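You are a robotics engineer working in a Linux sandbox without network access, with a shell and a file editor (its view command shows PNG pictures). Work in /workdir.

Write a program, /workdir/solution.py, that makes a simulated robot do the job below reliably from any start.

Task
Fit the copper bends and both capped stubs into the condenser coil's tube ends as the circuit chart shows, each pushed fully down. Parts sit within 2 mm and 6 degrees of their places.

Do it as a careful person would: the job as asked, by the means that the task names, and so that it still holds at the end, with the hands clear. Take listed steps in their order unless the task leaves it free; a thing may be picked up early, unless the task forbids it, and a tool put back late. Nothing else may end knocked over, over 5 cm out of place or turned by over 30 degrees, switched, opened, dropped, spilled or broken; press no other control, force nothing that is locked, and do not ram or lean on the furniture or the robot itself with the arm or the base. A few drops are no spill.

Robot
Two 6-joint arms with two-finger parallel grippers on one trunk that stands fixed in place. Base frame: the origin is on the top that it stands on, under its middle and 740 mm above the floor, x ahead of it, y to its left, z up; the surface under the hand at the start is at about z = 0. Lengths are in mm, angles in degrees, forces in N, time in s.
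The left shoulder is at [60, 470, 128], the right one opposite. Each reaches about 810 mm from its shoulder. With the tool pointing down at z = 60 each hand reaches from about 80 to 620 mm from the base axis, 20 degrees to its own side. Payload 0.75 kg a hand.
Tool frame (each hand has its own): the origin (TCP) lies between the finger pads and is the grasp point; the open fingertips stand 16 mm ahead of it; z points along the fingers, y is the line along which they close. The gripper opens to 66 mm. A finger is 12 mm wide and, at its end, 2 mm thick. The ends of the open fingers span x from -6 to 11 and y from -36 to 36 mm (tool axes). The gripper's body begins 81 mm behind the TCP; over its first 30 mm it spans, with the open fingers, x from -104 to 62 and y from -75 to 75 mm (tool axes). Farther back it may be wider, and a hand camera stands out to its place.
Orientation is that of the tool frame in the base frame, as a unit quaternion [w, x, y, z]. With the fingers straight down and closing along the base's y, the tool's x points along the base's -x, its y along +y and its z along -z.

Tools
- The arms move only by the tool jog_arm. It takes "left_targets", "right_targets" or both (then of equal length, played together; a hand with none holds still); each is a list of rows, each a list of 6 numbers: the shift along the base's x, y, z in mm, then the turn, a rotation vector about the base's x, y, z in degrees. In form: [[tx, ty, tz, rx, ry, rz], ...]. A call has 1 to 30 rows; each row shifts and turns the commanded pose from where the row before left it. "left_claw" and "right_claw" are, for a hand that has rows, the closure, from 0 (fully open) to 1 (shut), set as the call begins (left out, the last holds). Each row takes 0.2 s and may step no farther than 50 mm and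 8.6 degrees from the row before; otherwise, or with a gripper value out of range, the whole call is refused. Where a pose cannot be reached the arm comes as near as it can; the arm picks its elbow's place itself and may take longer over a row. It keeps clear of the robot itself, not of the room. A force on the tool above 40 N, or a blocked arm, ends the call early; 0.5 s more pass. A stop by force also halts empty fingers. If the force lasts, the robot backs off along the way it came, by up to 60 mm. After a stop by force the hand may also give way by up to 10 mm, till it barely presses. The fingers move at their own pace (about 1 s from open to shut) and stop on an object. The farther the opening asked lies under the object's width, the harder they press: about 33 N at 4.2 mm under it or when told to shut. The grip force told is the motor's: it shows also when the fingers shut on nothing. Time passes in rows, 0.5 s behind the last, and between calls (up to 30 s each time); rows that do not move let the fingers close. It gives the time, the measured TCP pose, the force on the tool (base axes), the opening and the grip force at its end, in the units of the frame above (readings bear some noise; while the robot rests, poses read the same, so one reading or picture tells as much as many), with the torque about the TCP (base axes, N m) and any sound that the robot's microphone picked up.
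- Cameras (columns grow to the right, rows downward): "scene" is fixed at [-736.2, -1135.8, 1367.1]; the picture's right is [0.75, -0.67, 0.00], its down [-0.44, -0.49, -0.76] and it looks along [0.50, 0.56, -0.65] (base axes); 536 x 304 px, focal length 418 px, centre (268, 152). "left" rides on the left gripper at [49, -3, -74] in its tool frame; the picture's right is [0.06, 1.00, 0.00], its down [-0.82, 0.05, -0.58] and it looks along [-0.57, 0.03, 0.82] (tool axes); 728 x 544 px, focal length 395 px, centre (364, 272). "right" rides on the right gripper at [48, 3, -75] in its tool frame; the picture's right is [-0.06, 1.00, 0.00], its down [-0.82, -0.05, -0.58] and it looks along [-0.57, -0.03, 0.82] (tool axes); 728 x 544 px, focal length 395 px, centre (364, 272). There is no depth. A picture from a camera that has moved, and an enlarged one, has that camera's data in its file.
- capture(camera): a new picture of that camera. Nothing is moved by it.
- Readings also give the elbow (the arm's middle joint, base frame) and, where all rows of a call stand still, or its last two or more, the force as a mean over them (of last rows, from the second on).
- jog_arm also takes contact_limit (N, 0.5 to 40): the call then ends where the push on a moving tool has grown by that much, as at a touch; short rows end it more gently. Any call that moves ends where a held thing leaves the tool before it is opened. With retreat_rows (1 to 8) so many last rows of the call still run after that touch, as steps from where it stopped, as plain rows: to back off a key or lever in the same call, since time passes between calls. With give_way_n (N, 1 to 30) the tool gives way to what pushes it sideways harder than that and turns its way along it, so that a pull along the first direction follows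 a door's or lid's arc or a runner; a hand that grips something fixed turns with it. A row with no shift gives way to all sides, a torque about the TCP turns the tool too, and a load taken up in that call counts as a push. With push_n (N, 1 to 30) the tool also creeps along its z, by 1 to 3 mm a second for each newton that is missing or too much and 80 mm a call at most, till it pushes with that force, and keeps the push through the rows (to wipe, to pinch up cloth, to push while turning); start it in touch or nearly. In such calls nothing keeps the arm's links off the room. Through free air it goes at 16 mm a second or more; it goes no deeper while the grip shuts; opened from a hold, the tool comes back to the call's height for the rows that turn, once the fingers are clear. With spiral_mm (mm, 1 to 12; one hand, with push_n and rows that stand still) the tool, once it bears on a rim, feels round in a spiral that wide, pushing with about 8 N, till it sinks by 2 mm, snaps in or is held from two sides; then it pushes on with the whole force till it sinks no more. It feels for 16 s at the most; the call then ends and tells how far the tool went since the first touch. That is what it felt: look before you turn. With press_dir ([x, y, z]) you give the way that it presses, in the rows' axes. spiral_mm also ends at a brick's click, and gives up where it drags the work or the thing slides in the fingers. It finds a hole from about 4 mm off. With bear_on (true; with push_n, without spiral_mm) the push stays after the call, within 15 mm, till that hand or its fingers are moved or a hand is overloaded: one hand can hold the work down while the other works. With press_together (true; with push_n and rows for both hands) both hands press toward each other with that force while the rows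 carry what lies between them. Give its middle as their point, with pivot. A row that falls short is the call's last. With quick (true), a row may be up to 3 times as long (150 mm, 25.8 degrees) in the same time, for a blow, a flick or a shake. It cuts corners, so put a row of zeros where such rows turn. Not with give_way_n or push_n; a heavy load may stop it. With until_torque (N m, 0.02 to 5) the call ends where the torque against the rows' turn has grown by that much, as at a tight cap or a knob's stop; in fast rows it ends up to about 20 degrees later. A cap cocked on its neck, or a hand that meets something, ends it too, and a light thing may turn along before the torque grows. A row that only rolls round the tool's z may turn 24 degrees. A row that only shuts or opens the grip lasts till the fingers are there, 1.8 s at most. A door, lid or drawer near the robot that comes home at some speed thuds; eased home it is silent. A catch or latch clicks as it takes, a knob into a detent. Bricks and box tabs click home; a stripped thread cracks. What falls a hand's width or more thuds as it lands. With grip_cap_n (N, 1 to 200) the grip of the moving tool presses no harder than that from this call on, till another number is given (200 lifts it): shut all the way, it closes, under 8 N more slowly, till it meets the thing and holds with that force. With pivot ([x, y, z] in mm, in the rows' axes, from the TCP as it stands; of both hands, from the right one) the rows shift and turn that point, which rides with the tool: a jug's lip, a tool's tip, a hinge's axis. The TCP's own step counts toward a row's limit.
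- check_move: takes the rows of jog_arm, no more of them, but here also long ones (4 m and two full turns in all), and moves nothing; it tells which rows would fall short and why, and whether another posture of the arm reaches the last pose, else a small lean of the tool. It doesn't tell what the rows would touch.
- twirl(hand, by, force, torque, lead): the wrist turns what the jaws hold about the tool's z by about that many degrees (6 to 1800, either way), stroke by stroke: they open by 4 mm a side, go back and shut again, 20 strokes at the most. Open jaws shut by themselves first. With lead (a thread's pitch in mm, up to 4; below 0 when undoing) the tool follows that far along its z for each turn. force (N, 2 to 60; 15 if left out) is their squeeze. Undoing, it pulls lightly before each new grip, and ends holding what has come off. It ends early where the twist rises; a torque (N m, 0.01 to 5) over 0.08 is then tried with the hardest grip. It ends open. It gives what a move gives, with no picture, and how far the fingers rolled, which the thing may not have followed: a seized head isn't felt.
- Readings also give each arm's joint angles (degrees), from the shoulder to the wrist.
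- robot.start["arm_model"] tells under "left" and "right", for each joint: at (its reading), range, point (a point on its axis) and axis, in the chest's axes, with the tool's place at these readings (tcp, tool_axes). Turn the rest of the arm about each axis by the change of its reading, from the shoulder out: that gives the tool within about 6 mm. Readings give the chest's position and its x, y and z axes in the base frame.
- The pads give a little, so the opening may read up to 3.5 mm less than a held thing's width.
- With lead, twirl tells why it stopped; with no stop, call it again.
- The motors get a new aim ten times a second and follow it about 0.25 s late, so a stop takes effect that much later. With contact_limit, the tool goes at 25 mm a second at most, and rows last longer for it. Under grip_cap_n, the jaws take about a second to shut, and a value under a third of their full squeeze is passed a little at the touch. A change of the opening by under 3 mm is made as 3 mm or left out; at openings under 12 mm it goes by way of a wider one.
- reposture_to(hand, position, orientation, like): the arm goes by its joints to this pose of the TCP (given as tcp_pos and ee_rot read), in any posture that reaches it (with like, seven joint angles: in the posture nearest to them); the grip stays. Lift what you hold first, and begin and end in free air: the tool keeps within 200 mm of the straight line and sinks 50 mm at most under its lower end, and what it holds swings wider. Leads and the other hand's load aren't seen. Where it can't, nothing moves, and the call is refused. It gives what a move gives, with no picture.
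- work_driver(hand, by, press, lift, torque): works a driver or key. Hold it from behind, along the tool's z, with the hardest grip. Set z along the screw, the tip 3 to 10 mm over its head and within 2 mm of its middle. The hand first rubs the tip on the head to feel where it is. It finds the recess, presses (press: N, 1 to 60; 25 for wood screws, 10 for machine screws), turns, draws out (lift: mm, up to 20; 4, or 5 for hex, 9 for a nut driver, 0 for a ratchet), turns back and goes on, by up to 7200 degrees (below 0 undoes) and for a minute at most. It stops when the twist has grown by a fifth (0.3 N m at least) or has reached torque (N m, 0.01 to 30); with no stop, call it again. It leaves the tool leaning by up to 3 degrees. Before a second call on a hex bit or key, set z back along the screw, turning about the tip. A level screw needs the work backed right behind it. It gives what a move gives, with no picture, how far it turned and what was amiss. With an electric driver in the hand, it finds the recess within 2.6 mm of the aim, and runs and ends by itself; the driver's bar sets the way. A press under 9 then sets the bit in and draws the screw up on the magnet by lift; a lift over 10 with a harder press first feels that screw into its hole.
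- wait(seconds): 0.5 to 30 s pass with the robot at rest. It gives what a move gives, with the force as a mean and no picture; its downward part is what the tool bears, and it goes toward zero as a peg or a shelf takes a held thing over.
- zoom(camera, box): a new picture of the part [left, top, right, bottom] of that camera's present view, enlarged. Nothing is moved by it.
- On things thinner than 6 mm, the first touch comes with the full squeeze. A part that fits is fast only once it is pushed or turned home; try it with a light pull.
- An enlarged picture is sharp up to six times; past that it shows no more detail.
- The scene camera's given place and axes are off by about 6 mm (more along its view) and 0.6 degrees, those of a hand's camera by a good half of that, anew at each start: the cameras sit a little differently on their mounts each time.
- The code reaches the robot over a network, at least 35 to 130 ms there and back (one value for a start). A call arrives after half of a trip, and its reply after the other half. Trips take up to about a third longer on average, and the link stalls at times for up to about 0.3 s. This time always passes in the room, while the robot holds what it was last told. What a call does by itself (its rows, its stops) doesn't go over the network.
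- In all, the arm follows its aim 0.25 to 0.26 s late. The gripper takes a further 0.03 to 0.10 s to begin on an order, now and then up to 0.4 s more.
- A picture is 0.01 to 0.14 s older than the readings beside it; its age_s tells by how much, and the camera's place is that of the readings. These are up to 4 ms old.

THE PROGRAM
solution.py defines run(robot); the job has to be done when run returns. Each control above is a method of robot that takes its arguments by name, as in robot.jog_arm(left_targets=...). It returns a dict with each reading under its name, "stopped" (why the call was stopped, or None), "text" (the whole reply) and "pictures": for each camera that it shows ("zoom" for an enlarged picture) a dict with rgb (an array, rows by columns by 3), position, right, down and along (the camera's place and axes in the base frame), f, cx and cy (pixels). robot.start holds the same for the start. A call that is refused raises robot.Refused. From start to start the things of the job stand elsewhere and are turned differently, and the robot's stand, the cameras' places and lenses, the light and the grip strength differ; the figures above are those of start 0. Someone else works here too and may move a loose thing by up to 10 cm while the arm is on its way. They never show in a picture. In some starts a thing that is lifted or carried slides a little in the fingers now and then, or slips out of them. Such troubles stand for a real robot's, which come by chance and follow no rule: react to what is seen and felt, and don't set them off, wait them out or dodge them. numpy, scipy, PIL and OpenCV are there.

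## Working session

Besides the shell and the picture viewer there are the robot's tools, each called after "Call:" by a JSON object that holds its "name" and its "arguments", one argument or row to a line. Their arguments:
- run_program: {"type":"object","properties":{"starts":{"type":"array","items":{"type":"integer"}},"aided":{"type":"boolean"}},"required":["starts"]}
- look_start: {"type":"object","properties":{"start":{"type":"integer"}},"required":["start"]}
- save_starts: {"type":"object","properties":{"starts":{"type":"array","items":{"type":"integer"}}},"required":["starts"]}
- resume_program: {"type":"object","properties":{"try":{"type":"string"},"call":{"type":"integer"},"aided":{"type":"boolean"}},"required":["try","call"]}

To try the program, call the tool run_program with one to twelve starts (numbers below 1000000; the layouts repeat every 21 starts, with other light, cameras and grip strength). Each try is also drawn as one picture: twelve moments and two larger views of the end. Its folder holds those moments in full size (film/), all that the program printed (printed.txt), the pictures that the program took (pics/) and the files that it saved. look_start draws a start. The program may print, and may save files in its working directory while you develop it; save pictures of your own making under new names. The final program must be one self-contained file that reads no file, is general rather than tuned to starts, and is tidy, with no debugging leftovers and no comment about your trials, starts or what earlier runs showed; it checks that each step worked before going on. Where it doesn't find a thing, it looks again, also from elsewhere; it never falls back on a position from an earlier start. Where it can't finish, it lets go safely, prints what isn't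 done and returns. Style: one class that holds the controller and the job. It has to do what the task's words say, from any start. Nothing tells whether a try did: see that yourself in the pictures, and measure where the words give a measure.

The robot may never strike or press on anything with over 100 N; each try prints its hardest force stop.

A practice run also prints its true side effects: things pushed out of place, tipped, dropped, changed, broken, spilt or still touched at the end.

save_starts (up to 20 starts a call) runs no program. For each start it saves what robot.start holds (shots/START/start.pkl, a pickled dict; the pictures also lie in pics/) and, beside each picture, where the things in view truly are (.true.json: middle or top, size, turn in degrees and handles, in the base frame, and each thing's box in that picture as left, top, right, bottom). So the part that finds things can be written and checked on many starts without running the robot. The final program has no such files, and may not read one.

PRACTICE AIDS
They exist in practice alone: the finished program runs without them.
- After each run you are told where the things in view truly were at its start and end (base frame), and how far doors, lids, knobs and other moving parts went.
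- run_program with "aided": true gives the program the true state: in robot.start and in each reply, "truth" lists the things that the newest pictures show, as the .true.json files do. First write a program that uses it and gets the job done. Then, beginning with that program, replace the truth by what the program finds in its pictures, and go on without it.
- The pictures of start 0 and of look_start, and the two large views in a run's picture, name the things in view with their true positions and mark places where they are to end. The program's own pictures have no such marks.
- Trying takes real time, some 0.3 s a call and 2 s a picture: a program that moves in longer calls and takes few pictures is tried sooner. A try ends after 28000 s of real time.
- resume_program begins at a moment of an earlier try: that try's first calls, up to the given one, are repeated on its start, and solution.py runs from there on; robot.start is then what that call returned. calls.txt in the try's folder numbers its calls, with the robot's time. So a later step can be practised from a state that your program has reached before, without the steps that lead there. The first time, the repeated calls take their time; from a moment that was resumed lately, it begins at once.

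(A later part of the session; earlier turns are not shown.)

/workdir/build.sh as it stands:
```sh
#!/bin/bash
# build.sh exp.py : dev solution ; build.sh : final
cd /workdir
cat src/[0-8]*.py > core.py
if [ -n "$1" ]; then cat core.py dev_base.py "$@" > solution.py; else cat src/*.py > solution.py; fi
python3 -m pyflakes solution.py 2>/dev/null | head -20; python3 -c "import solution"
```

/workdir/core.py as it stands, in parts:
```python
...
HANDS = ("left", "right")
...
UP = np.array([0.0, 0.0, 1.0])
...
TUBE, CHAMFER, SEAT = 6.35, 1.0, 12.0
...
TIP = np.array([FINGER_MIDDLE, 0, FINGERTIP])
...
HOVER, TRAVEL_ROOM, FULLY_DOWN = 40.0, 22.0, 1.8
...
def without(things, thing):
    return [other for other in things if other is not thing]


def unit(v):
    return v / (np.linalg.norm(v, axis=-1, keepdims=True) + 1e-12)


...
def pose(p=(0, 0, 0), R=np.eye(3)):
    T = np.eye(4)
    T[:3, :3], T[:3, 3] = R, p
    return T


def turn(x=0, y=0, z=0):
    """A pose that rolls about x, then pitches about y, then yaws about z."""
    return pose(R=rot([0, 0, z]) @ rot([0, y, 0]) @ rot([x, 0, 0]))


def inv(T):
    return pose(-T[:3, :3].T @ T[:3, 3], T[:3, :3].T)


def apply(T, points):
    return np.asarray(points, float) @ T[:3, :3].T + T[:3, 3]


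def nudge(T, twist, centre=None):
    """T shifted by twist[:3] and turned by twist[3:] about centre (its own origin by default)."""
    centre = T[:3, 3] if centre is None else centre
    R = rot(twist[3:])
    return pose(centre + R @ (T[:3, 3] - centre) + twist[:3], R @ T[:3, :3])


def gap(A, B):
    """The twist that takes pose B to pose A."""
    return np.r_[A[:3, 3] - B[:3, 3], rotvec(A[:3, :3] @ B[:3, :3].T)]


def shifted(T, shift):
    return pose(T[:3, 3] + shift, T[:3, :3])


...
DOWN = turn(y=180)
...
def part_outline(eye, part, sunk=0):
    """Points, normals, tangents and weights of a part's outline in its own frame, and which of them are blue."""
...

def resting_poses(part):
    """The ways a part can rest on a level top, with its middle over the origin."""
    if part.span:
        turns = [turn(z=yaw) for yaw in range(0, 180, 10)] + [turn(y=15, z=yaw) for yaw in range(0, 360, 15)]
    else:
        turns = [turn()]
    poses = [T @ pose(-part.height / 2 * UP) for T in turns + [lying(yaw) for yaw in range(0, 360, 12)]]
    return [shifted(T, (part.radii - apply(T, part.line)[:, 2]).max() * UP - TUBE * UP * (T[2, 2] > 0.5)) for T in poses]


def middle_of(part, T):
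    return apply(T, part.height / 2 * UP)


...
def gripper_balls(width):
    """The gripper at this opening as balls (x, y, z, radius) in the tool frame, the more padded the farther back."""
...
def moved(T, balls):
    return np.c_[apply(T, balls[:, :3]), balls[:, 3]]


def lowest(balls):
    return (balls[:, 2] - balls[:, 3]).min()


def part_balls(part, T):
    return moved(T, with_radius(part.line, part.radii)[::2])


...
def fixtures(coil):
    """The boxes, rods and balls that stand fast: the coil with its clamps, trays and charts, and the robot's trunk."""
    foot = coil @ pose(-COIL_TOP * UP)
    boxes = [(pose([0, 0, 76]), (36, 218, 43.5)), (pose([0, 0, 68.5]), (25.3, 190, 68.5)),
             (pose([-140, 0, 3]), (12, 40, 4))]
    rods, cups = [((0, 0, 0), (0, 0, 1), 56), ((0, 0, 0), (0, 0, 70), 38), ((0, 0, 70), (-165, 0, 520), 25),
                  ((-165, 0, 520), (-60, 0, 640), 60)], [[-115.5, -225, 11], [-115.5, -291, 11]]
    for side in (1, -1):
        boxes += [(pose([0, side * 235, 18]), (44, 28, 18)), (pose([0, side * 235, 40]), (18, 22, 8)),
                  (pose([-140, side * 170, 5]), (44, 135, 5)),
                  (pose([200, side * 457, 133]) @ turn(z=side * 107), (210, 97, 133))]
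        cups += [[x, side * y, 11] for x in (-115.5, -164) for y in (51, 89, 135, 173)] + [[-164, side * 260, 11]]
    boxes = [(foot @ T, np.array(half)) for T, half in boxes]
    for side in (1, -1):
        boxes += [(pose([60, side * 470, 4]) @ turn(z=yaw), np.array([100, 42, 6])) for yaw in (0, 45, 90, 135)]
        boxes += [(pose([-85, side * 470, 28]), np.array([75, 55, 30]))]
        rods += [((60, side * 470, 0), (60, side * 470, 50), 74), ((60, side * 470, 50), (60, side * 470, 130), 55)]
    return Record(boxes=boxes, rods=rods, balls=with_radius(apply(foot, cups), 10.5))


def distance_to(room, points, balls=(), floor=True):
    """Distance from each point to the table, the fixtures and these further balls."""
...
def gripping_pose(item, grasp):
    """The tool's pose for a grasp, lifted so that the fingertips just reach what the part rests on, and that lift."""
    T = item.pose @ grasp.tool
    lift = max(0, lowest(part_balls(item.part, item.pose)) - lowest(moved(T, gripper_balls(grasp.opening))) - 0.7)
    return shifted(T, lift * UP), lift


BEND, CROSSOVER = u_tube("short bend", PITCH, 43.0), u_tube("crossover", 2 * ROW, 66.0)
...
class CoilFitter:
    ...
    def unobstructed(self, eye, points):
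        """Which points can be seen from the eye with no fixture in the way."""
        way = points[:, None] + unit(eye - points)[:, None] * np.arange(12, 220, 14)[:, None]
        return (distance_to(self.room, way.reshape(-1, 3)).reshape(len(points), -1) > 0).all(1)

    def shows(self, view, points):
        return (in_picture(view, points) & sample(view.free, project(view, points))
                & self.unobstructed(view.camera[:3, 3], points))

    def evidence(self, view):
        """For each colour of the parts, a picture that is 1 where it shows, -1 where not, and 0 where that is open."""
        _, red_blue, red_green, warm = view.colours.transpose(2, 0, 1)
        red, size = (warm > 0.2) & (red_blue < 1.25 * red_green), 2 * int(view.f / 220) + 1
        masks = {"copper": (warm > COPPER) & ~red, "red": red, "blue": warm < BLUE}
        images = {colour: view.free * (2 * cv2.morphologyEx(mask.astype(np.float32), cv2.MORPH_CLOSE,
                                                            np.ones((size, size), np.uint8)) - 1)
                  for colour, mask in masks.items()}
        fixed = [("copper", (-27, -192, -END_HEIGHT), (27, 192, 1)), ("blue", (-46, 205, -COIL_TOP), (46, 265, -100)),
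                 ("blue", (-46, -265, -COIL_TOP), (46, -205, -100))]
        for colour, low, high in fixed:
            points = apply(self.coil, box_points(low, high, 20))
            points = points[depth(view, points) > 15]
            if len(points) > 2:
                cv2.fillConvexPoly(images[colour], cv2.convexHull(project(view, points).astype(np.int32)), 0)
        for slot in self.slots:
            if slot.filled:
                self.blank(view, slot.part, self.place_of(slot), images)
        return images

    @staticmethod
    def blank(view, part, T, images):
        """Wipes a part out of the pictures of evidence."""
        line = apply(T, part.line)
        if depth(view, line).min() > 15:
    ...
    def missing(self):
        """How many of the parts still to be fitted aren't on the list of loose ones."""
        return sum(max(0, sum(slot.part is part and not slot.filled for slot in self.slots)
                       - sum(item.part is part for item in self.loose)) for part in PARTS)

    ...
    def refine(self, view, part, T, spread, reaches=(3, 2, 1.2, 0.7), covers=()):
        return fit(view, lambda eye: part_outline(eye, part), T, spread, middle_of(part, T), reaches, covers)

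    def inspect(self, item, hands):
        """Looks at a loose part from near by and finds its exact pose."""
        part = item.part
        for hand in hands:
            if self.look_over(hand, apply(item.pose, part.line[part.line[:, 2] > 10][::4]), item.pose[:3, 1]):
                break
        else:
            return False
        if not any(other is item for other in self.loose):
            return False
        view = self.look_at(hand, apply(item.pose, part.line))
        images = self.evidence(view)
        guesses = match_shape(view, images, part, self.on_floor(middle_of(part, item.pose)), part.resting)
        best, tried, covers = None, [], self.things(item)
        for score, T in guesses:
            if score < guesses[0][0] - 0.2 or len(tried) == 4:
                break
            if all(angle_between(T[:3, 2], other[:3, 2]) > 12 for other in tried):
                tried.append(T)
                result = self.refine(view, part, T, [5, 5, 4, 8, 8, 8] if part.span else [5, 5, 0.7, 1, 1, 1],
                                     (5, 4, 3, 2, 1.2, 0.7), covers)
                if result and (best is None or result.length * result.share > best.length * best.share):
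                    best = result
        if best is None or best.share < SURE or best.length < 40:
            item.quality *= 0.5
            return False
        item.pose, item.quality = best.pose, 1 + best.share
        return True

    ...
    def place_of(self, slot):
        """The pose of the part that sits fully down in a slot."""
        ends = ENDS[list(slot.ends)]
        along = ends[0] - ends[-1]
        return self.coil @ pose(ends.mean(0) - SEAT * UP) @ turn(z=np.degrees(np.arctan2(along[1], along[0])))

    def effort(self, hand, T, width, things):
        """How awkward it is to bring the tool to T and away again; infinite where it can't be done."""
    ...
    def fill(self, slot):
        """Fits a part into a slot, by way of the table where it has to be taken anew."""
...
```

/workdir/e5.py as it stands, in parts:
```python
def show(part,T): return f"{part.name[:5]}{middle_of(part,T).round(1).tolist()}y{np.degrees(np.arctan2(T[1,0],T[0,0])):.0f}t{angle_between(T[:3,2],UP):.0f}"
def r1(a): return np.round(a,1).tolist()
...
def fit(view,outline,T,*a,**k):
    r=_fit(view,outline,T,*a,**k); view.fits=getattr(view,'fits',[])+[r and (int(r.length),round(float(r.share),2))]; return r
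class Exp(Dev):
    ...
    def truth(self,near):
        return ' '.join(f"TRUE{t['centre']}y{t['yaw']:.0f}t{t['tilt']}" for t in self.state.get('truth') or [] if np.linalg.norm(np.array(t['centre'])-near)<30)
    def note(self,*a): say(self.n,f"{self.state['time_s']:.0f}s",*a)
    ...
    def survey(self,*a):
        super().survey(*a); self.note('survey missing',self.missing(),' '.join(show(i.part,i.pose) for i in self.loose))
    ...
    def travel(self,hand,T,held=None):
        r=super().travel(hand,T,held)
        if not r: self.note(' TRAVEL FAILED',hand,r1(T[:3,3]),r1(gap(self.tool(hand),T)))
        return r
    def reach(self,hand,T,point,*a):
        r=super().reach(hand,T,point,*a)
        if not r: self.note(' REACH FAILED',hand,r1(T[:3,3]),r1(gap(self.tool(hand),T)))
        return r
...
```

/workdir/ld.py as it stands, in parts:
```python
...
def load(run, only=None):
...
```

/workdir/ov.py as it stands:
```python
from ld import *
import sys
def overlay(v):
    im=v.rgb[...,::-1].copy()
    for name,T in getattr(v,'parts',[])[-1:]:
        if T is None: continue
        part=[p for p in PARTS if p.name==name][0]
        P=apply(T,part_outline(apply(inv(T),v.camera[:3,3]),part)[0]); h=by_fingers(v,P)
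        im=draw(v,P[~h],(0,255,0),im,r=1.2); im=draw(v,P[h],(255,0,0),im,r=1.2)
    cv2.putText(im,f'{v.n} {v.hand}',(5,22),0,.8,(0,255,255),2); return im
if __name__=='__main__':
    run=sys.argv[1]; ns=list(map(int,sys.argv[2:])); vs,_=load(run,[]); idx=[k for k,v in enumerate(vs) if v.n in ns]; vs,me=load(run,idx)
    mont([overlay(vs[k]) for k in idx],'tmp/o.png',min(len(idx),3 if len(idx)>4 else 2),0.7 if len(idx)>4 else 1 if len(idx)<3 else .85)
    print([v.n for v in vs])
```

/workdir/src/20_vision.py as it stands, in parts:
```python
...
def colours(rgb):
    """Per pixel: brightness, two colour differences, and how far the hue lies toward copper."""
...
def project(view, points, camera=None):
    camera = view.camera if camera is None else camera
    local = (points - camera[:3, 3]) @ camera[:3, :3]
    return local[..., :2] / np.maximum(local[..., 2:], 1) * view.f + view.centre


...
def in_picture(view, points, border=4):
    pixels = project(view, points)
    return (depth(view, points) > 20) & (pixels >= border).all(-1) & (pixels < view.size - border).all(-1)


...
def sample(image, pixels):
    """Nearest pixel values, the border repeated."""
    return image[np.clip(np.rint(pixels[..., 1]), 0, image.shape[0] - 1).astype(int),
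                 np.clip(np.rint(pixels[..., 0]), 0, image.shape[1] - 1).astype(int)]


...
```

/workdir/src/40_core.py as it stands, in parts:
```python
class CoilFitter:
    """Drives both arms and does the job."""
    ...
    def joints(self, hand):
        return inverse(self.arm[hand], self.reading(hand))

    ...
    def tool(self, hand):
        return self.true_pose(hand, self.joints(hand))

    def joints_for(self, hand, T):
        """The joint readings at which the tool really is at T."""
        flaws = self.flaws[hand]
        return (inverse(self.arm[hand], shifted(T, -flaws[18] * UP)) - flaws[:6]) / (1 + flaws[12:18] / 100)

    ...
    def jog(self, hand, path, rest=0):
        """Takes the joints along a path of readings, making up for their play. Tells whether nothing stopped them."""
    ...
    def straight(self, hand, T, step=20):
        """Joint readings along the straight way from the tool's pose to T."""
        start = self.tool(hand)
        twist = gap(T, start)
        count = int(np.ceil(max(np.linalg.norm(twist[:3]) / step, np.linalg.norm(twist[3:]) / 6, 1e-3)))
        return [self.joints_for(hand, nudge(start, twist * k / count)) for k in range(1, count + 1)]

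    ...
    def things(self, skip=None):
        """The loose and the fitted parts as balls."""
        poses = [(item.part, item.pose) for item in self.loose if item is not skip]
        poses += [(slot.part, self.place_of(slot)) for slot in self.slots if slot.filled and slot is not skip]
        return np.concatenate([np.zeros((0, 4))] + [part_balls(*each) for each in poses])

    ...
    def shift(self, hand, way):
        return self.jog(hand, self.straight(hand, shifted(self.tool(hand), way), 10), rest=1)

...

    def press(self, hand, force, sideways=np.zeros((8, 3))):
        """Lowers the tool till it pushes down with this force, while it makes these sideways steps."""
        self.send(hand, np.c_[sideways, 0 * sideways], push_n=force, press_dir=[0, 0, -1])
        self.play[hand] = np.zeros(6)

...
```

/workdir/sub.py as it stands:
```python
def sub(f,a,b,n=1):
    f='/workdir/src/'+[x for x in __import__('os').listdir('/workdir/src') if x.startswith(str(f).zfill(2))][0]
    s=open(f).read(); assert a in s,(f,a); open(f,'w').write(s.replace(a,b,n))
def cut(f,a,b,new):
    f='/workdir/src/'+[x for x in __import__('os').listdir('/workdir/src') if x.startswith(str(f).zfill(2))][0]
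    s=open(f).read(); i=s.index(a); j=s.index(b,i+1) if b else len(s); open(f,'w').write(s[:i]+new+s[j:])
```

```bash
cd /workdir && cat src/70_handle.py src/80_job.py && grep -n "REACH\|pick False" runs/014_start29/log.txt | cut -c1-160
```

```text
    # ------------------------------------------------------------ handling

    def let_go(self, hand, opening):
        """Opens the fingers and draws them back."""
        self.grip(hand, opening)
        self.held = None
        self.shift(hand, -HOVER * self.tool(hand)[:3, 2])

    def holding(self):
        return self.held is not None and -5.5 < self.state[self.held.hand + "_width"] - self.held.grasp.width < 3

    def see_hold(self):
        """Finds how the part sits in the fingers. Tells whether that is sure."""
        held, part, tool = self.held, self.held.part, self.tool(self.held.hand)
        view = self.look_at(held.hand, apply(tool @ held.pose, part.line), 16)
        R, pinch = np.kron(np.eye(2), tool[:3, :3]), apply(tool, [FINGER_MIDDLE, 0, 8])
        prior, best = R @ np.diag(1 / np.array([2.5, 0.8, 2.5, 4, 4, 3]) ** 2) @ R.T, None
        for drop, swing in itertools.product((0, 4, 8, -4), (0, 6, -6, 13, -13, 21, -21, 32, -32)):
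            guess = nudge(tool @ held.pose, np.r_[-drop * UP, swing * tool[:3, 1]], pinch)
            result = fit(view, lambda eye: part_outline(eye, part), guess, prior, pinch, (3, 2, 1.2, 0.7))
            if result is not None and (best is None or result.length * result.share > best.length * best.share + 3):
                best = result
            if best is not None and best.share > 0.93 and best.length > 66 and swing < -6:
                break
        if best is None or best.share < SURE:
            return False
        held.pose = inv(view.camera @ inv(view.eye)) @ best.pose
        return best.length * best.share > 48

    def pick(self, item, hand, grasp):
        """Takes a loose part up. Tells whether the hand holds it."""
        part = item.part
        self.grip(hand, grasp.opening)
        if not self.travel(hand, item.pose @ grasp.tool @ pose(-HOVER * UP)):
            return False
        view = self.look_at(hand, apply(item.pose, part.line))
        found = self.refine(view, part, item.pose, [4, 4, 3, 1.5, 1.5, 3], (5, 3, 2, 1.2, 0.7), self.things(item))
        if found is None or found.share < SURE:
            return False
        item.pose = found.pose
        T = gripping_pose(item, grasp)[0]
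        if self.reach(hand, T @ pose(-18 * UP), TIP, 2) and self.reach(hand, T, TIP, 1.2, 5):
            self.grip(hand, 0)
            self.held = Record(hand=hand, item=item, part=part, pose=inv(self.tool(hand)) @ item.pose, grasp=grasp)
        if not self.holding():
            self.let_go(hand, grasp.opening)
            return False
        self.loose = without(self.loose, item)
        self.shift(hand, HOVER * UP)
        return True

    def carry(self, goal):
        """Brings the held part above the goal. Tells whether it got there."""
        held = self.held
        return self.holding() and self.travel(held.hand, shifted(goal, HOVER * UP) @ inv(held.pose), held) and self.holding()

    def put_down(self, slot):
        """Sets the held part on the table, so that it can be taken anew; failing that, on what is below it."""
        held, hand, item = self.held, self.held.hand, self.held.item
        self.see_hold()
        stages, hanging = self.stages(item, slot), pose(R=(DOWN @ held.pose)[:3, :3])
        stages.levels.append((30, shifted(hanging, -lowest(part_balls(held.part, hanging)) * UP), np.inf, None))
        for _ in range(3):
            goal = self.staging(hand, stages, inv(held.pose), held.grasp.opening)[1]
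            if goal is not None and self.carry(goal):
                self.see_hold()
                self.reach(hand, shifted(goal, 7 * UP) @ inv(held.pose), held.pose[:3, 3], 2)
                break
        for _ in range(5):
            if not self.holding():
                return
            self.press(hand, 3)
            if self.state[hand + "_force"][2] > 2 or lowest(part_balls(held.part, self.tool(hand) @ held.pose)) < 1:
                break
        item.pose, item.quality, item.staged = self.tool(hand) @ held.pose, 0.3, True
        self.loose.append(item)
        self.shift(hand, 2 * UP)
        self.let_go(hand, held.grasp.opening)

    def push_in(self, goal):
        """Pushes the held part down into the tube ends, wiggling it where it sticks. Tells whether it went in."""
        hand, tips = self.held.hand, self.held.pose[:3, 3]
        miss = np.zeros(3)
        for force, wiggle in ((5, 0), (6, 1.5), (7, 2.5), (10, 3)):
            way = np.r_[np.zeros((2, 3)), np.tile(wiggle * circle(6), (2 if wiggle else 1, 1)), np.zeros((2, 3))]
            self.press(hand, force, np.diff(way - miss * [1, 1, 0], axis=0, prepend=0))
            miss = apply(self.tool(hand), tips) - goal[:3, 3]
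            if miss[2] < 3:
                self.press(hand, 10, np.zeros((4, 3)))
                return True
            if not self.holding() or miss[2] > SEAT - 1 and (wiggle or np.linalg.norm(miss[:2]) > 2.5):
                break
        return False

    def insert(self, slot):
        """Puts the held part into its slot and lets go. Tells whether it is in there."""
        held, hand = self.held, self.held.hand
        effort, goal = self.seating(hand, slot, inv(held.pose))
        if effort == np.inf or not self.carry(goal):
            return False
        covers = np.r_[self.things(), part_balls(held.part, self.tool(hand) @ held.pose)]
        self.sight_coil(self.look(hand), covers=covers)
        goal = min((self.place_of(slot) @ turn(z=yaw) for yaw in slot.part.yaws),
                   key=lambda option: np.linalg.norm(gap(option, goal)))
        for attempt in range(4):
            if not (self.holding() and self.see_hold()):
                return False
            T, aside = goal @ inv(held.pose), np.r_[self.dice.normal(0, 0.5, 2), 0] * (attempt > 1)
            if self.effort(hand, T, 22, self.things()) == np.inf:
                return False
            if self.reach(hand, shifted(T, aside + (SEAT + 6) * UP), held.pose[:3, 3], 0.8) and self.push_in(goal):
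                if self.standing_proud(hand, slot) < 5 or attempt == 3:
                    self.shift(hand, 4 * UP)
                    self.let_go(hand, 22 if held.part.span else 26)
                    return True
            if self.holding():
                self.shift(hand, (goal[2, 3] + HOVER - (self.tool(hand) @ held.pose)[2, 3]) * UP)
        return False

    def standing_proud(self, hand, slot):
        """How far the part in a slot stands above its place as the hand sees it now; infinite if it isn't there."""
        part, place = slot.part, self.place_of(slot)
        view = self.look_at(hand, apply(place, part.line))
        results = [fit(view, lambda eye: part_outline(eye, part, SEAT + 1 - rise), shifted(place, rise * UP),
                       [1, 1, 3, 2, 2, 1], middle_of(part, place), (3, 2, 1.2, 0.7), self.things(slot))
                   for rise in (0, 4, 8)]
        best = max((result for result in results if result is not None and result.share > SURE),
                   key=lambda result: result.length * result.share, default=None)
        return np.inf if best is None else middle_of(part, best.pose)[2] - middle_of(part, place)[2]

    def press_home(self, slot):
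        """Presses on the part in a slot with the shut fingers. Tells whether its top is then felt at its place."""
        things, top, proud = self.things(slot), self.place_of(slot) @ pose(slot.part.height * UP), np.inf
        ways = [(top @ turn(z=yaw) @ DOWN @ pose(-TIP), yaw % 180 != 90) for yaw in range(0, 360, 45)]
        options = [(self.effort(hand, T, 0, things) + 2 * along + (hand != self.out)
                    + np.linalg.norm(gap(T, self.tool(hand))[3:]) / 300, hand, T) for hand in HANDS for T, along in ways]
        effort, hand, T = min(options, key=lambda option: option[0])
        if effort == np.inf or not self.travel(hand, shifted(T, HOVER * UP)):
            return False
        self.grip(hand, 0)
        if self.reach(hand, shifted(T, 14 * UP), TIP, 1):
            for force in (8, 20, 30):
                self.press(hand, force)
                proud = apply(self.tool(hand), TIP)[2] - top[2, 3]
                if proud < (FULLY_DOWN if force > 8 else -FULLY_DOWN):
                    break
        self.shift(hand, HOVER * UP)
        return abs(proud) < FULLY_DOWN


    # ------------------------------------------------------------ the job

    def hands_for(self, T):
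        return sorted(HANDS, key=lambda hand: -SIDE[hand] * T[1, 3] - 120 * (hand == self.out))

    def is_filled(self, slot):
        """Looks whether a slot's part stands in it, from a second side if the first doesn't show it."""
        place = self.place_of(slot)
        points = apply(place, slot.part.line[slot.part.line[:, 2] > 28][::4])
        return any(self.look_over(hand, points, place[:3, 1]) and self.standing_proud(hand, slot) < np.inf
                   for hand in np.repeat(self.hands_for(place), [2, 1]).tolist())

    def finish(self, slot, seen=False):
        """Makes sure that a slot's part is there, and presses it fully down."""
        slot.filled = True
        for _ in range(3):
            slot.filled = seen or self.is_filled(slot)
            slot.down, seen = slot.filled and self.press_home(slot), False
            if slot.down or not slot.filled:
                return

    def look_for_dropped(self, slot):
        """Looks below the hand for a part that has slipped out of it."""
        held, self.held = self.held, None
        spot = (self.tool(held.hand) @ held.pose)[:3, 3]
        self.grip(held.hand, 66)
        if np.linalg.norm((spot - self.place_of(slot)[:3, 3])[:2]) < 10:
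            self.finish(slot)
        if not slot.filled:
            self.look_over(held.hand, np.array([[*spot[:2], 30]]))

    def fill(self, slot):
        """Fits a part into a slot, by way of the table where it has to be taken anew."""
        for _ in range(14):
            items = [item for item in self.loose if item.part is slot.part]
            if self.missing() > self.not_found or not items:
                self.survey()
                items = [item for item in self.loose if item.part is slot.part]
            self.not_found = self.missing()
            if slot.filled or not items:
                return
            item = min(items, key=lambda item: 200 * (item.failures // 2) - item.pose[1, 3] - 1000 * item.staged)
            item.staged = False
            way = self.inspect(item, self.hands_for(item.pose)) and self.plan(item, slot)[1]
            if not (way and self.pick(item, way.hand, way.grasp)):
                item.failures += 1
            elif way.direct and self.insert(slot):
                self.finish(slot, self.standing_proud(way.hand, slot) < np.inf)
            elif self.holding():
                self.put_down(slot)
            if self.held:
                self.look_for_dropped(slot)

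    def do_job(self):
        if not self.get_bearings():
            print("Not done: the coil wasn't found, so nothing is fitted.")
        elif not self.read_chart():
            print("Not done: the circuit chart couldn't be read, so nothing is fitted.")
        for slot in self.slots * 3:
            if not slot.filled:
                self.fill(slot)
        if self.out:
            self.park(self.out)
        for slot in self.slots:
            if not slot.down:
                ends = " and ".join(f"{'back' if end > 9 else 'front'} {end % 10 + 1}" for end in slot.ends)
                print(f"Not done: the {slot.part.name} at {ends} isn't {'fully down' if slot.filled else 'fitted'}.")
24:133 253s pick False short[66.0, 139.9, 5.7]y-99t91 v133 n1 [None] best[] w 62.9 False
29:174 350s  REACH FAILED left [2.6, 101.2, 14.5] [-6.5, 2.5, 1.6, 0.1, -0.6, -0.7]
30:176 353s pick False short[-0.0, 102.0, 4.0]y-106t92 v172 n1 [(153, 0.99)] best[(153, 0.99)] w 62.9 False
33:185 366s  REACH FAILED left [2.2, 101.3, 14.7] [-1.6, 3.2, 1.0, 0.2, -0.6, -0.5]
34:187 368s pick False short[-0.4, 102.2, 4.2]y-106t91 v183 n1 [(162, 0.98)] best[(162, 0.98)] w 62.9 False
```

```bash
cd /workdir && cat > t25.py <<'E'
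from ld import *
vs,me=load('014_start29',[])
m=CoilFitter.__new__(CoilFitter); m.__dict__.update(vars(me))
for vn,k in ((172,174),(183,185)):
    v=[v for v in vs if v.n==vn][0]; P=v.parts[-1][1]
    m.state=me.calls[k-1][2]; T=m.tool('left')
    print(k,'tool',T[:3,3],'y',T[:3,1],'z',T[:3,2],'F',m.state['left_force'])
    B=moved(T,gripper_balls(63)); loc=gripper_balls(63)
    d=cdist(B[:,:3],apply(P,BEND.line)).min(1)-TUBE; i=d.argmin(); print('  part',d[i],loc[i],B[i],'low',lowest(part_balls(BEND,P)))
    i=B[:,2].argmin(); print('  floor',B[i],loc[i])
    d=distance_to(m.room,B[:,:3],floor=False)-B[:,3]; i=d.argmin(); print('  room',d[i],loc[i],B[i])
# why no press on the crossover
m.loose=[]; slot=m.slots[8]; things=m.things(slot); top=m.place_of(slot)@pose(66*UP)
for h in HANDS:
    for yaw in range(0,360,45):
        T=top@turn(z=yaw)@DOWN@pose(-TIP); print(h,yaw,round(m.effort(h,T,0,things),1),m.joints_for(h,shifted(T,40*UP)).round(0))
E
python3 t25.py
```

```text
174 tool [ -4.07 103.72  16.49] y [0.3  0.96 0.01] z [ 0.7  -0.21 -0.68] F [-6.5, 6.4, 16.8]
  part 5.697937651586399 [  2.8 -31.5  16.    0. ] [-3.94 70.86  3.2   0.  ] low -2.799997189840391
  floor [-7.78 69.48 -0.34  0.14] [  7.6  -34.    16.     0.14]
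  room 10.026882080056355 [ -6.56 -39.64   4.     0.46] [-8.71 63.64 18.14  0.46]
185 tool [  0.47 104.5   16.16] y [0.29 0.96 0.01] z [ 0.7  -0.21 -0.68] F [-4.7, 3.6, 14.1]
  part 3.7418415084151935 [  2.8 -31.5  16.    0. ] [ 0.71 71.66  2.84  0.  ] low -2.5647514706587033
  floor [-3.14 70.26 -0.7   0.14] [  7.6  -34.    16.     0.14]
  room 10.18329808074105 [ -8.84 -42.46  -2.     0.64] [-7.55 62.47 23.51  0.64]
left 0 inf [ -65.   59.   -0.   -2.  121. -130.]
left 45 inf [ -65.   59.   -0.   -2.  121. -175.]
left 90 inf [-65.  59.  -0.  -2. 121. 140.]
left 135 inf [-65.  59.  -0.  -2. 121.  95.]
left 180 inf [-65.  59.  -0.  -2. 121.  50.]
left 225 inf [-65.  60.  -0.  -2. 121.   5.]
left 270 inf [-65.  59.  -0.  -2. 121. -40.]
left 315 inf [-65.  59.  -0.  -2. 121. -85.]
right 0 inf [ 65.  50.  16.  -3. 115.   8.]
right 45 inf [ 65.  49.  17.  -3. 115. -37.]
right 90 inf [ 65.  48.  19.  -3. 114. -82.]
right 135 inf [  65.   47.   21.   -3.  113. -127.]
right 180 inf [  65.   47.   22.   -3.  112. -172.]
right 225 inf [ 64.  47.  21.  -3. 113. 143.]
right 270 inf [ 64.  48.  19.  -3. 114.  97.]
right 315 inf [ 64.  49.  17.  -3. 114.  53.]
```

```bash
cd /workdir && cat > t26.py <<'E'
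from ld import *
import sys
for run in sys.argv[1:]:
    vs,me=load(run,[]); m=CoilFitter.__new__(CoilFitter); m.__dict__.update(vars(me))
    for k,(name,kw,r) in enumerate(me.calls):
        if kw.get('push_n')==5:
            h='left' if 'left_targets' in kw else 'right'
            j=k-1
            while me.calls[j][0]=='jog_arm': j-=1
            qs=[]
            for i in range(j,k+1): m.state=me.calls[i][2]; qs.append((m.joints(h),m.tool(h)))
            d=qs[-1][1][:3,3]-qs[-2][1][:3,3]; out=unit((qs[-1][1][:3,3]-m.arm[h].shoulder)*[1,1,0])
            m.state=me.calls[k-1][2]
            print(k+1,h[0],'n',k-1-j,'el%.0f'%qs[-2][0][2],'last dq',(qs[-2][0]-qs[-3][0])[[1,2,4]].round(2),'F',m.state[h+'_force'],'press dq',(qs[-1][0]-qs[-2][0])[[1,2,4]].round(2),'out %.1f dz %.1f'%(d@out,d[2]))
E
python3 t26.py 014_start29 014_start39
```

```text
Traceback (most recent call last):
  File "/workdir/t26.py", line 11, in <module>
    for i in range(j,k+1): m.state=me.calls[i][2]; qs.append((m.joints(h),m.tool(h)))
                                                              ~~~~~~~~^^^
  File "/workdir/core.py", line 697, in joints
    return inverse(self.arm[hand], self.reading(hand))
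                                   ~~~~~~~~~~~~^^^^^^
  File "/workdir/core.py", line 693, in reading
    w, x, y, z = self.state[hand + "_ee_rot"]
                 ~~~~~~~~~~^^^^^^^^^^^^^^^^^^
KeyError: 'left_ee_rot'
```

```bash
cd /workdir && sed -i 's/for i in range(j,k+1): m.state=me.calls\[i\]\[2\]; qs/for i in range(j-3,k+1):\n                if h+"_ee_rot" in me.calls[i][2]: m.state=me.calls[i][2]; qs/' t26.py && python3 t26.py 014_start29 014_start39 014_start25
```

```text
79 l n 4 el83 last dq [-0.05  0.05 -0.09] F [3.7, -8.2, 0.3] press dq [-0.04  3.53 -4.15] out -0.8 dz -17.8
112 l n 3 el77 last dq [-0.02 -0.13 -0.02] F [-4.7, 5.3, -4.3] press dq [ 0.33  2.74 -3.69] out 1.5 dz -16.2
258 l n 4 el80 last dq [-0.36  0.51 -0.18] F [5.9, -9.6, 1.1] press dq [-0.3   3.77 -4.81] out 0.0 dz -16.5
320 l n 4 el51 last dq [-0.1   0.13  0.06] F [-2.3, 4.5, -3.9] press dq [-0.34  3.98 -4.15] out 0.5 dz -18.1
377 r n 3 el44 last dq [-1.34  1.12 -1.01] F [11.4, 18.1, 4.0] press dq [-1.09  4.78 -4.55] out -0.4 dz -15.3
437 r n 3 el75 last dq [-0.15 -0.2   0.05] F [1.3, 1.4, -3.9] press dq [-0.63  2.44 -4.05] out 3.2 dz -6.4
442 r n 2 el75 last dq [ 0.57  0.07 -0.39] F [-0.1, 2.4, 4.5] press dq [ 0.25  3.17 -3.63] out -0.6 dz -18.1
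504 r n 4 el81 last dq [-0.38  0.03  0.06] F [4.2, 7.4, -0.4] press dq [-0.41  3.88 -4.73] out -0.8 dz -16.6
594 r n 5 el59 last dq [ 0.51 -1.04  0.39] F [-7.0, -13.1, -5.7] press dq [-0.09  2.1  -3.01] out 3.0 dz -9.4
602 r n 5 el61 last dq [ 0.2  -0.55  0.68] F [-5.2, -12.9, -6.0] press dq [-0.15  2.13 -3.3 ] out 3.7 dz -8.7
610 r n 5 el62 last dq [-0.04 -0.03 -0.39] F [0.0, 0.2, 0.3] press dq [-0.55  2.62 -3.75] out 2.8 dz -7.7
618 r n 5 el63 last dq [-0.07 -0.04 -0.11] F [-0.7, -2.1, -5.5] press dq [-0.52  2.03 -2.93] out 2.0 dz -5.1
680 l n 3 el82 last dq [ 0.01  0.01 -0.27] F [-1.8, 3.6, -1.3] press dq [ 0.01  1.39 -2.38] out 3.0 dz -7.2
689 l n 3 el80 last dq [-0.04  0.1   0.18] F [0.9, -1.4, -0.5] press dq [ 0.06  3.06 -3.44] out -0.5 dz -16.5
748 r n 2 el77 last dq [-1.14  0.73 -0.06] F [6.9, 11.2, 2.5] press dq [-0.22  3.85 -4.19] out -0.8 dz -18.5
81 l n 5 el101 last dq [ 0.03 -0.2  -0.34] F [-2.7, 6.5, -3.1] press dq [ 0.65  1.26 -2.59] out 4.1 dz -9.3
89 l n 5 el100 last dq [-0.12  0.18 -0.12] F [3.6, -9.4, 2.0] press dq [ 0.05  3.03 -3.89] out -0.3 dz -15.5
122 l n 2 el97 last dq [-0.65  0.24 -0.27] F [7.2, -5.7, 0.4] press dq [-0.4   1.36 -2.19] out 1.0 dz -3.2
160 l n 4 el87 last dq [-0.07  0.04 -0.08] F [1.0, -1.4, -5.4] press dq [-0.32  1.77 -2.7 ] out 1.4 dz -6.3
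243 l n 5 el65 last dq [ 0.01 -0.23  0.72] F [-1.7, 1.9, -3.7] press dq [-0.03  3.33 -4.12] out 1.6 dz -17.1
280 l n 5 el66 last dq [ 0.1  -0.73 -0.01] F [-1.5, 1.9, 0.8] press dq [-0.16  2.6  -3.79] out 2.8 dz -11.0
348 r n 5 el62 last dq [-0.36  0.73 -0.63] F [8.7, 14.5, 2.1] press dq [-0.65  4.5  -5.06] out -0.4 dz -17.5
382 r n 5 el71 last dq [-0.08 -0.05 -0.27] F [2.9, 3.3, -2.6] press dq [-0.57  2.31 -3.33] out 1.7 dz -6.8
387 r n 2 el72 last dq [ 0.28  0.6  -0.55] F [-0.1, 0.9, 4.4] press dq [ 0.28  2.78 -3.65] out 1.4 dz -16.0
424 r n 2 el85 last dq [-1.71  1.67 -0.94] F [5.4, 10.7, 2.3] press dq [-0.19  3.95 -5.29] out 0.7 dz -17.4
460 r n 5 el65 last dq [-0.07 -0.26 -0.16] F [-3.9, -8.7, -4.4] press dq [-0.01  2.36 -4.37] out 5.2 dz -8.9
464 r n 1 el65 last dq [ 0.19  1.05 -0.45] F [0.8, 1.6, 4.5] press dq [ 0.    3.75 -4.33] out 0.1 dz -18.7
502 l n 5 el91 last dq [ 0.59 -0.44  0.49] F [-4.9, 6.3, -4.9] press dq [ 0.45  1.95 -2.59] out 1.4 dz -12.8
539 r n 5 el65 last dq [ 0.04 -0.04  0.03] F [-1.4, -2.5, 1.5] press dq [-0.13  3.94 -4.19] out 0.0 dz -19.7
60 l n 5 el91 last dq [-0.44  0.5  -0.07] F [4.3, -8.8, 1.0] press dq [-0.04  2.71 -3.4 ] out -0.3 dz -13.7
97 l n 4 el69 last dq [ 0.18  0.23 -0.16] F [0.4, 0.3, 2.3] press dq [ 0.16  3.08 -3.46] out -0.4 dz -17.4
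130 l n 5 el65 last dq [-0.03 -0.03 -0.12] F [0.6, -0.6, -0.6] press dq [-0.04  1.74 -1.82] out -0.5 dz -8.9
171 l n 5 el67 last dq [-0.08  0.3  -0.11] F [1.0, -1.0, 2.5] press dq [-0.08  3.44 -3.91] out 0.1 dz -17.1
279 l n 5 el65 last dq [-0.09  0.11 -0.23] F [0.4, 0.0, 0.4] press dq [-0.4   4.25 -5.39] out 1.5 dz -17.9
314 r n 4 el65 last dq [-0.09  0.12 -0.03] F [7.5, 10.7, 1.3] press dq [-0.49  4.29 -4.64] out -1.2 dz -17.8
372 r n 4 el73 last dq [-0.73  0.05 -0.  ] F [3.4, 4.4, -2.7] press dq [-0.42  2.14 -2.78] out 0.5 dz -7.5
405 r n 3 el82 last dq [ 0.07 -0.54  0.49] F [-2.5, -5.1, -4.0] press dq [-0.14  1.91 -2.75] out 1.1 dz -8.3
441 r n 5 el66 last dq [-0.06  0.13 -0.34] F [-0.5, -0.1, 1.5] press dq [-0.36  2.49 -3.21] out 0.8 dz -8.6
476 l n 2 el91 last dq [-1.36  1.07 -0.71] F [4.6, -6.8, 1.4] press dq [-0.05  3.24 -3.62] out -1.0 dz -16.5
511 r n 5 el66 last dq [ 0.   -0.02  0.01] F [-2.2, -3.0, -2.3] press dq [-0.21  3.73 -4.08] out 0.1 dz -18.1
```

```bash
cd /workdir && PYTHONPATH=. python3 - <<'E'
from sub import *
sub('25','''def resting_poses(part):''','''def underside(part, T):
    """The height of a part's lowest point."""
    slope = np.minimum(abs(unit(np.gradient(part.line, axis=0)) @ T[2, :3]), 1)
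    return (apply(T, part.line)[:, 2] - part.radii * np.sqrt(1 - slope ** 2) - CHAMFER * slope).min()


def resting_poses(part):''')
sub('25','''    return [shifted(T, (part.radii - apply(T, part.line)[:, 2]).max() * UP - TUBE * UP * (T[2, 2] > 0.5)) for T in poses]''','''    return [shifted(T, -underside(part, T) * UP) for T in poses]''')
sub('30','lowest(part_balls(item.part, item.pose)) - lowest','underside(item.part, item.pose) - lowest')
sub('30','''(pose([-140, 0, 3]), (12, 40, 4))]''','''(pose([-140, 0, 3]), (12, 40, 4)), (pose([400, 0, 400]), (50, 900, 400))]''')
sub('30','the coil with its clamps, trays and charts, and the robot\'s trunk','the coil with its clamps, trays, charts and wall, and the robot')
sub('50','''        return fit(view, lambda eye: part_outline(eye, part), T, spread, middle_of(part, T), reaches, covers)
''','''        """Fits a loose part's outline. A part that comes out near the table is drawn toward it along the line of sight."""
        result = fit(view, lambda eye: part_outline(eye, part), T, spread, middle_of(part, T), reaches, covers)
        if result is not None and -6 < underside(part, result.pose) < 3.5:
            sight = unit(view.camera[:3, 3] - middle_of(part, result.pose))
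            result.pose = shifted(result.pose, -0.6 * underside(part, result.pose) * sight / max(sight[2], 0.6))
        return result
''')
sub('50','''            item.quality *= 0.5
            return False''','''            item.quality *= 0.5
            if item.quality < 0.15:
                self.loose = without(self.loose, item)
            return False''')
sub('50','''        return (in_picture(view, points) & sample(view.free, project(view, points))
                & self.unobstructed(view.camera[:3, 3], points))''','''        """Which points are in plain view, and not behind something dark such as an arm."""
        pixels = project(view, points)
        return (in_picture(view, points) & sample(view.free, pixels) & (sample(view.colours[..., 0], pixels) > 48)
                & self.unobstructed(view.camera[:3, 3], points))''')
sub('40','''    def press(self, hand''','''    def line_up(self, hand, T, point):
        """Lowers the tool to T in short steps that also correct it sideways, so that the joints' play stays taken up."""
        going = self.reach(hand, shifted(T, 14 * UP), point, 2)
        for _ in range(6):
            miss = apply(self.tool(hand), point) - apply(T, point)
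            if not going or miss[2] < 2:
                break
            going = self.jog(hand, self.straight(hand, shifted(T, max(0, miss[2] - 4.5) * UP)), rest=1)
        return going and np.linalg.norm(miss[:2]) < 3

    def press(self, hand''')
sub('70','''        if self.reach(hand, T @ pose(-18 * UP), TIP, 2) and self.reach(hand, T, TIP, 1.2, 5):
''','''        there = self.reach(hand, T @ pose(-18 * UP), TIP, 2) and self.reach(hand, T, TIP, 1.2, 5)
        held_up = self.tool(hand)[2, 3] - T[2, 3]
        if not there and 0 < held_up < 3 and self.shift(hand, -10 * T[:3, 2]):
            there = self.reach(hand, shifted(T, (held_up + 0.5) * UP), TIP, 1.2, 5)
        if there:
''')
sub('70','-lowest(part_balls(held.part, hanging)) * UP','-underside(held.part, hanging) * UP')
sub('70','lowest(part_balls(held.part, self.tool(hand) @ held.pose)) < 1','underside(held.part, self.tool(hand) @ held.pose) < 1')
sub('70','self.reach(hand, shifted(T, aside + (SEAT + 6) * UP), held.pose[:3, 3], 0.8) and','self.line_up(hand, shifted(T, aside + (SEAT + 3) * UP), held.pose[:3, 3]) and')
cut('70','        ways = [(top @','        if effort == np.inf or not self.travel(hand, shifted(T, HOVER','''        options = []
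        for hand, lean, yaw in itertools.product(HANDS, (0, 7, 14), range(0, 360, 45)):
            outward = unit((top[:3, 3] - self.arm[hand].shoulder) * [1, 1, 0])
            T = nudge(top, np.r_[0, 0, 0, lean * np.cross(outward, UP)]) @ turn(z=yaw) @ DOWN @ pose(-TIP)
            cost = lean / 7 + 2 * (yaw % 180 != 90) + np.linalg.norm(gap(T, self.tool(hand))[3:]) / 300
            options.append((cost + (hand != self.out) + self.effort(hand, T, 0, things), hand, T))
        effort, hand, T = min(options, key=lambda option: option[0])
''')
sub('70','if self.reach(hand, shifted(T, 14 * UP), TIP, 1):','if self.line_up(hand, shifted(T, 8 * UP), TIP):')
cut('80','            items = [item for item in self.loose if item.part is slot.part]','            item = min(items','''            if slot.filled:
                return
            if self.missing() > self.not_found or not any(item.part is slot.part for item in self.loose):
                self.survey()
            items, self.not_found = [item for item in self.loose if item.part is slot.part], self.missing()
            if not items:
                return
''')
sub('80','''            if not slot.filled:
                self.fill(slot)
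''','''            self.fill(slot)
''')
E
cat >> e5.py <<'E'
    def update_parts(self,view):
        b=list(self.loose); super().update_parts(view)
        for i in b:
            if not any(i is o for o in self.loose): self.note(' REMOVED',show(i.part,i.pose),self.truth(middle_of(i.part,i.pose)))
        for i in self.loose:
            if not any(i is o for o in b) and (self.n>70 or not self.truth(middle_of(i.part,i.pose))): self.note(' ADDED',show(i.part,i.pose),round(i.quality,2),self.truth(middle_of(i.part,i.pose)))
    def line_up(self,hand,T,point):
        r=super().line_up(hand,T,point)
        if not r: self.note(' LINEUP FAILED',hand,r1(gap(self.tool(hand),T)))
        return r
E
./build.sh e5.py; cat > lg.sh <<'E'
#!/bin/bash
# unusual lines of logs
for r in "$@"; do echo "== $r"; grep -v -E ' hold True| inspect True| pick True| proud -?[01]\.| plan .*direct=True| insert True| home True| chart True| bearings True|push True [^N]*5N[^N]*10N[^N]*$| press 3 |coil False' runs/$r/log.txt | sed -E 's/(survey missing [0-9]+).*/\1/' | cut -c1-${W:-170}; done
E
chmod +x lg.sh; python3 ov.py 014_start25 251 253 >/dev/null
```

```text
(no output)
```

View /workdir/tmp/o.png

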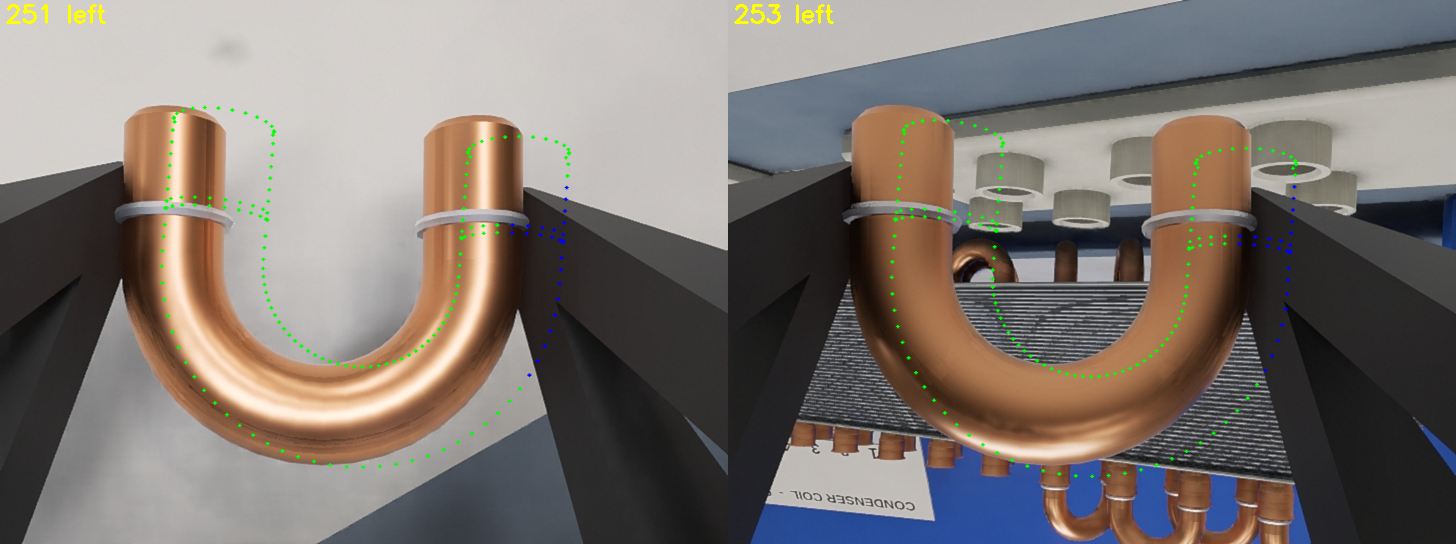

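```bash
cd /workdir && PYTHONPATH=. python3 - <<'E'
from sub import *
sub('70','''            self.held = Record(hand=hand, item=item, part=part, pose=inv(self.tool(hand)) @ item.pose, grasp=grasp)
''','''            in_hand = inv(self.tool(hand)) @ item.pose
            centred = shifted(in_hand, apply(in_hand @ grasp.tool, TIP) * [0, -1, 0])
            self.held = Record(hand=hand, item=item, part=part, pose=centred, grasp=grasp)
''')
E
./build.sh e5.py
```

```text
(no output)
```

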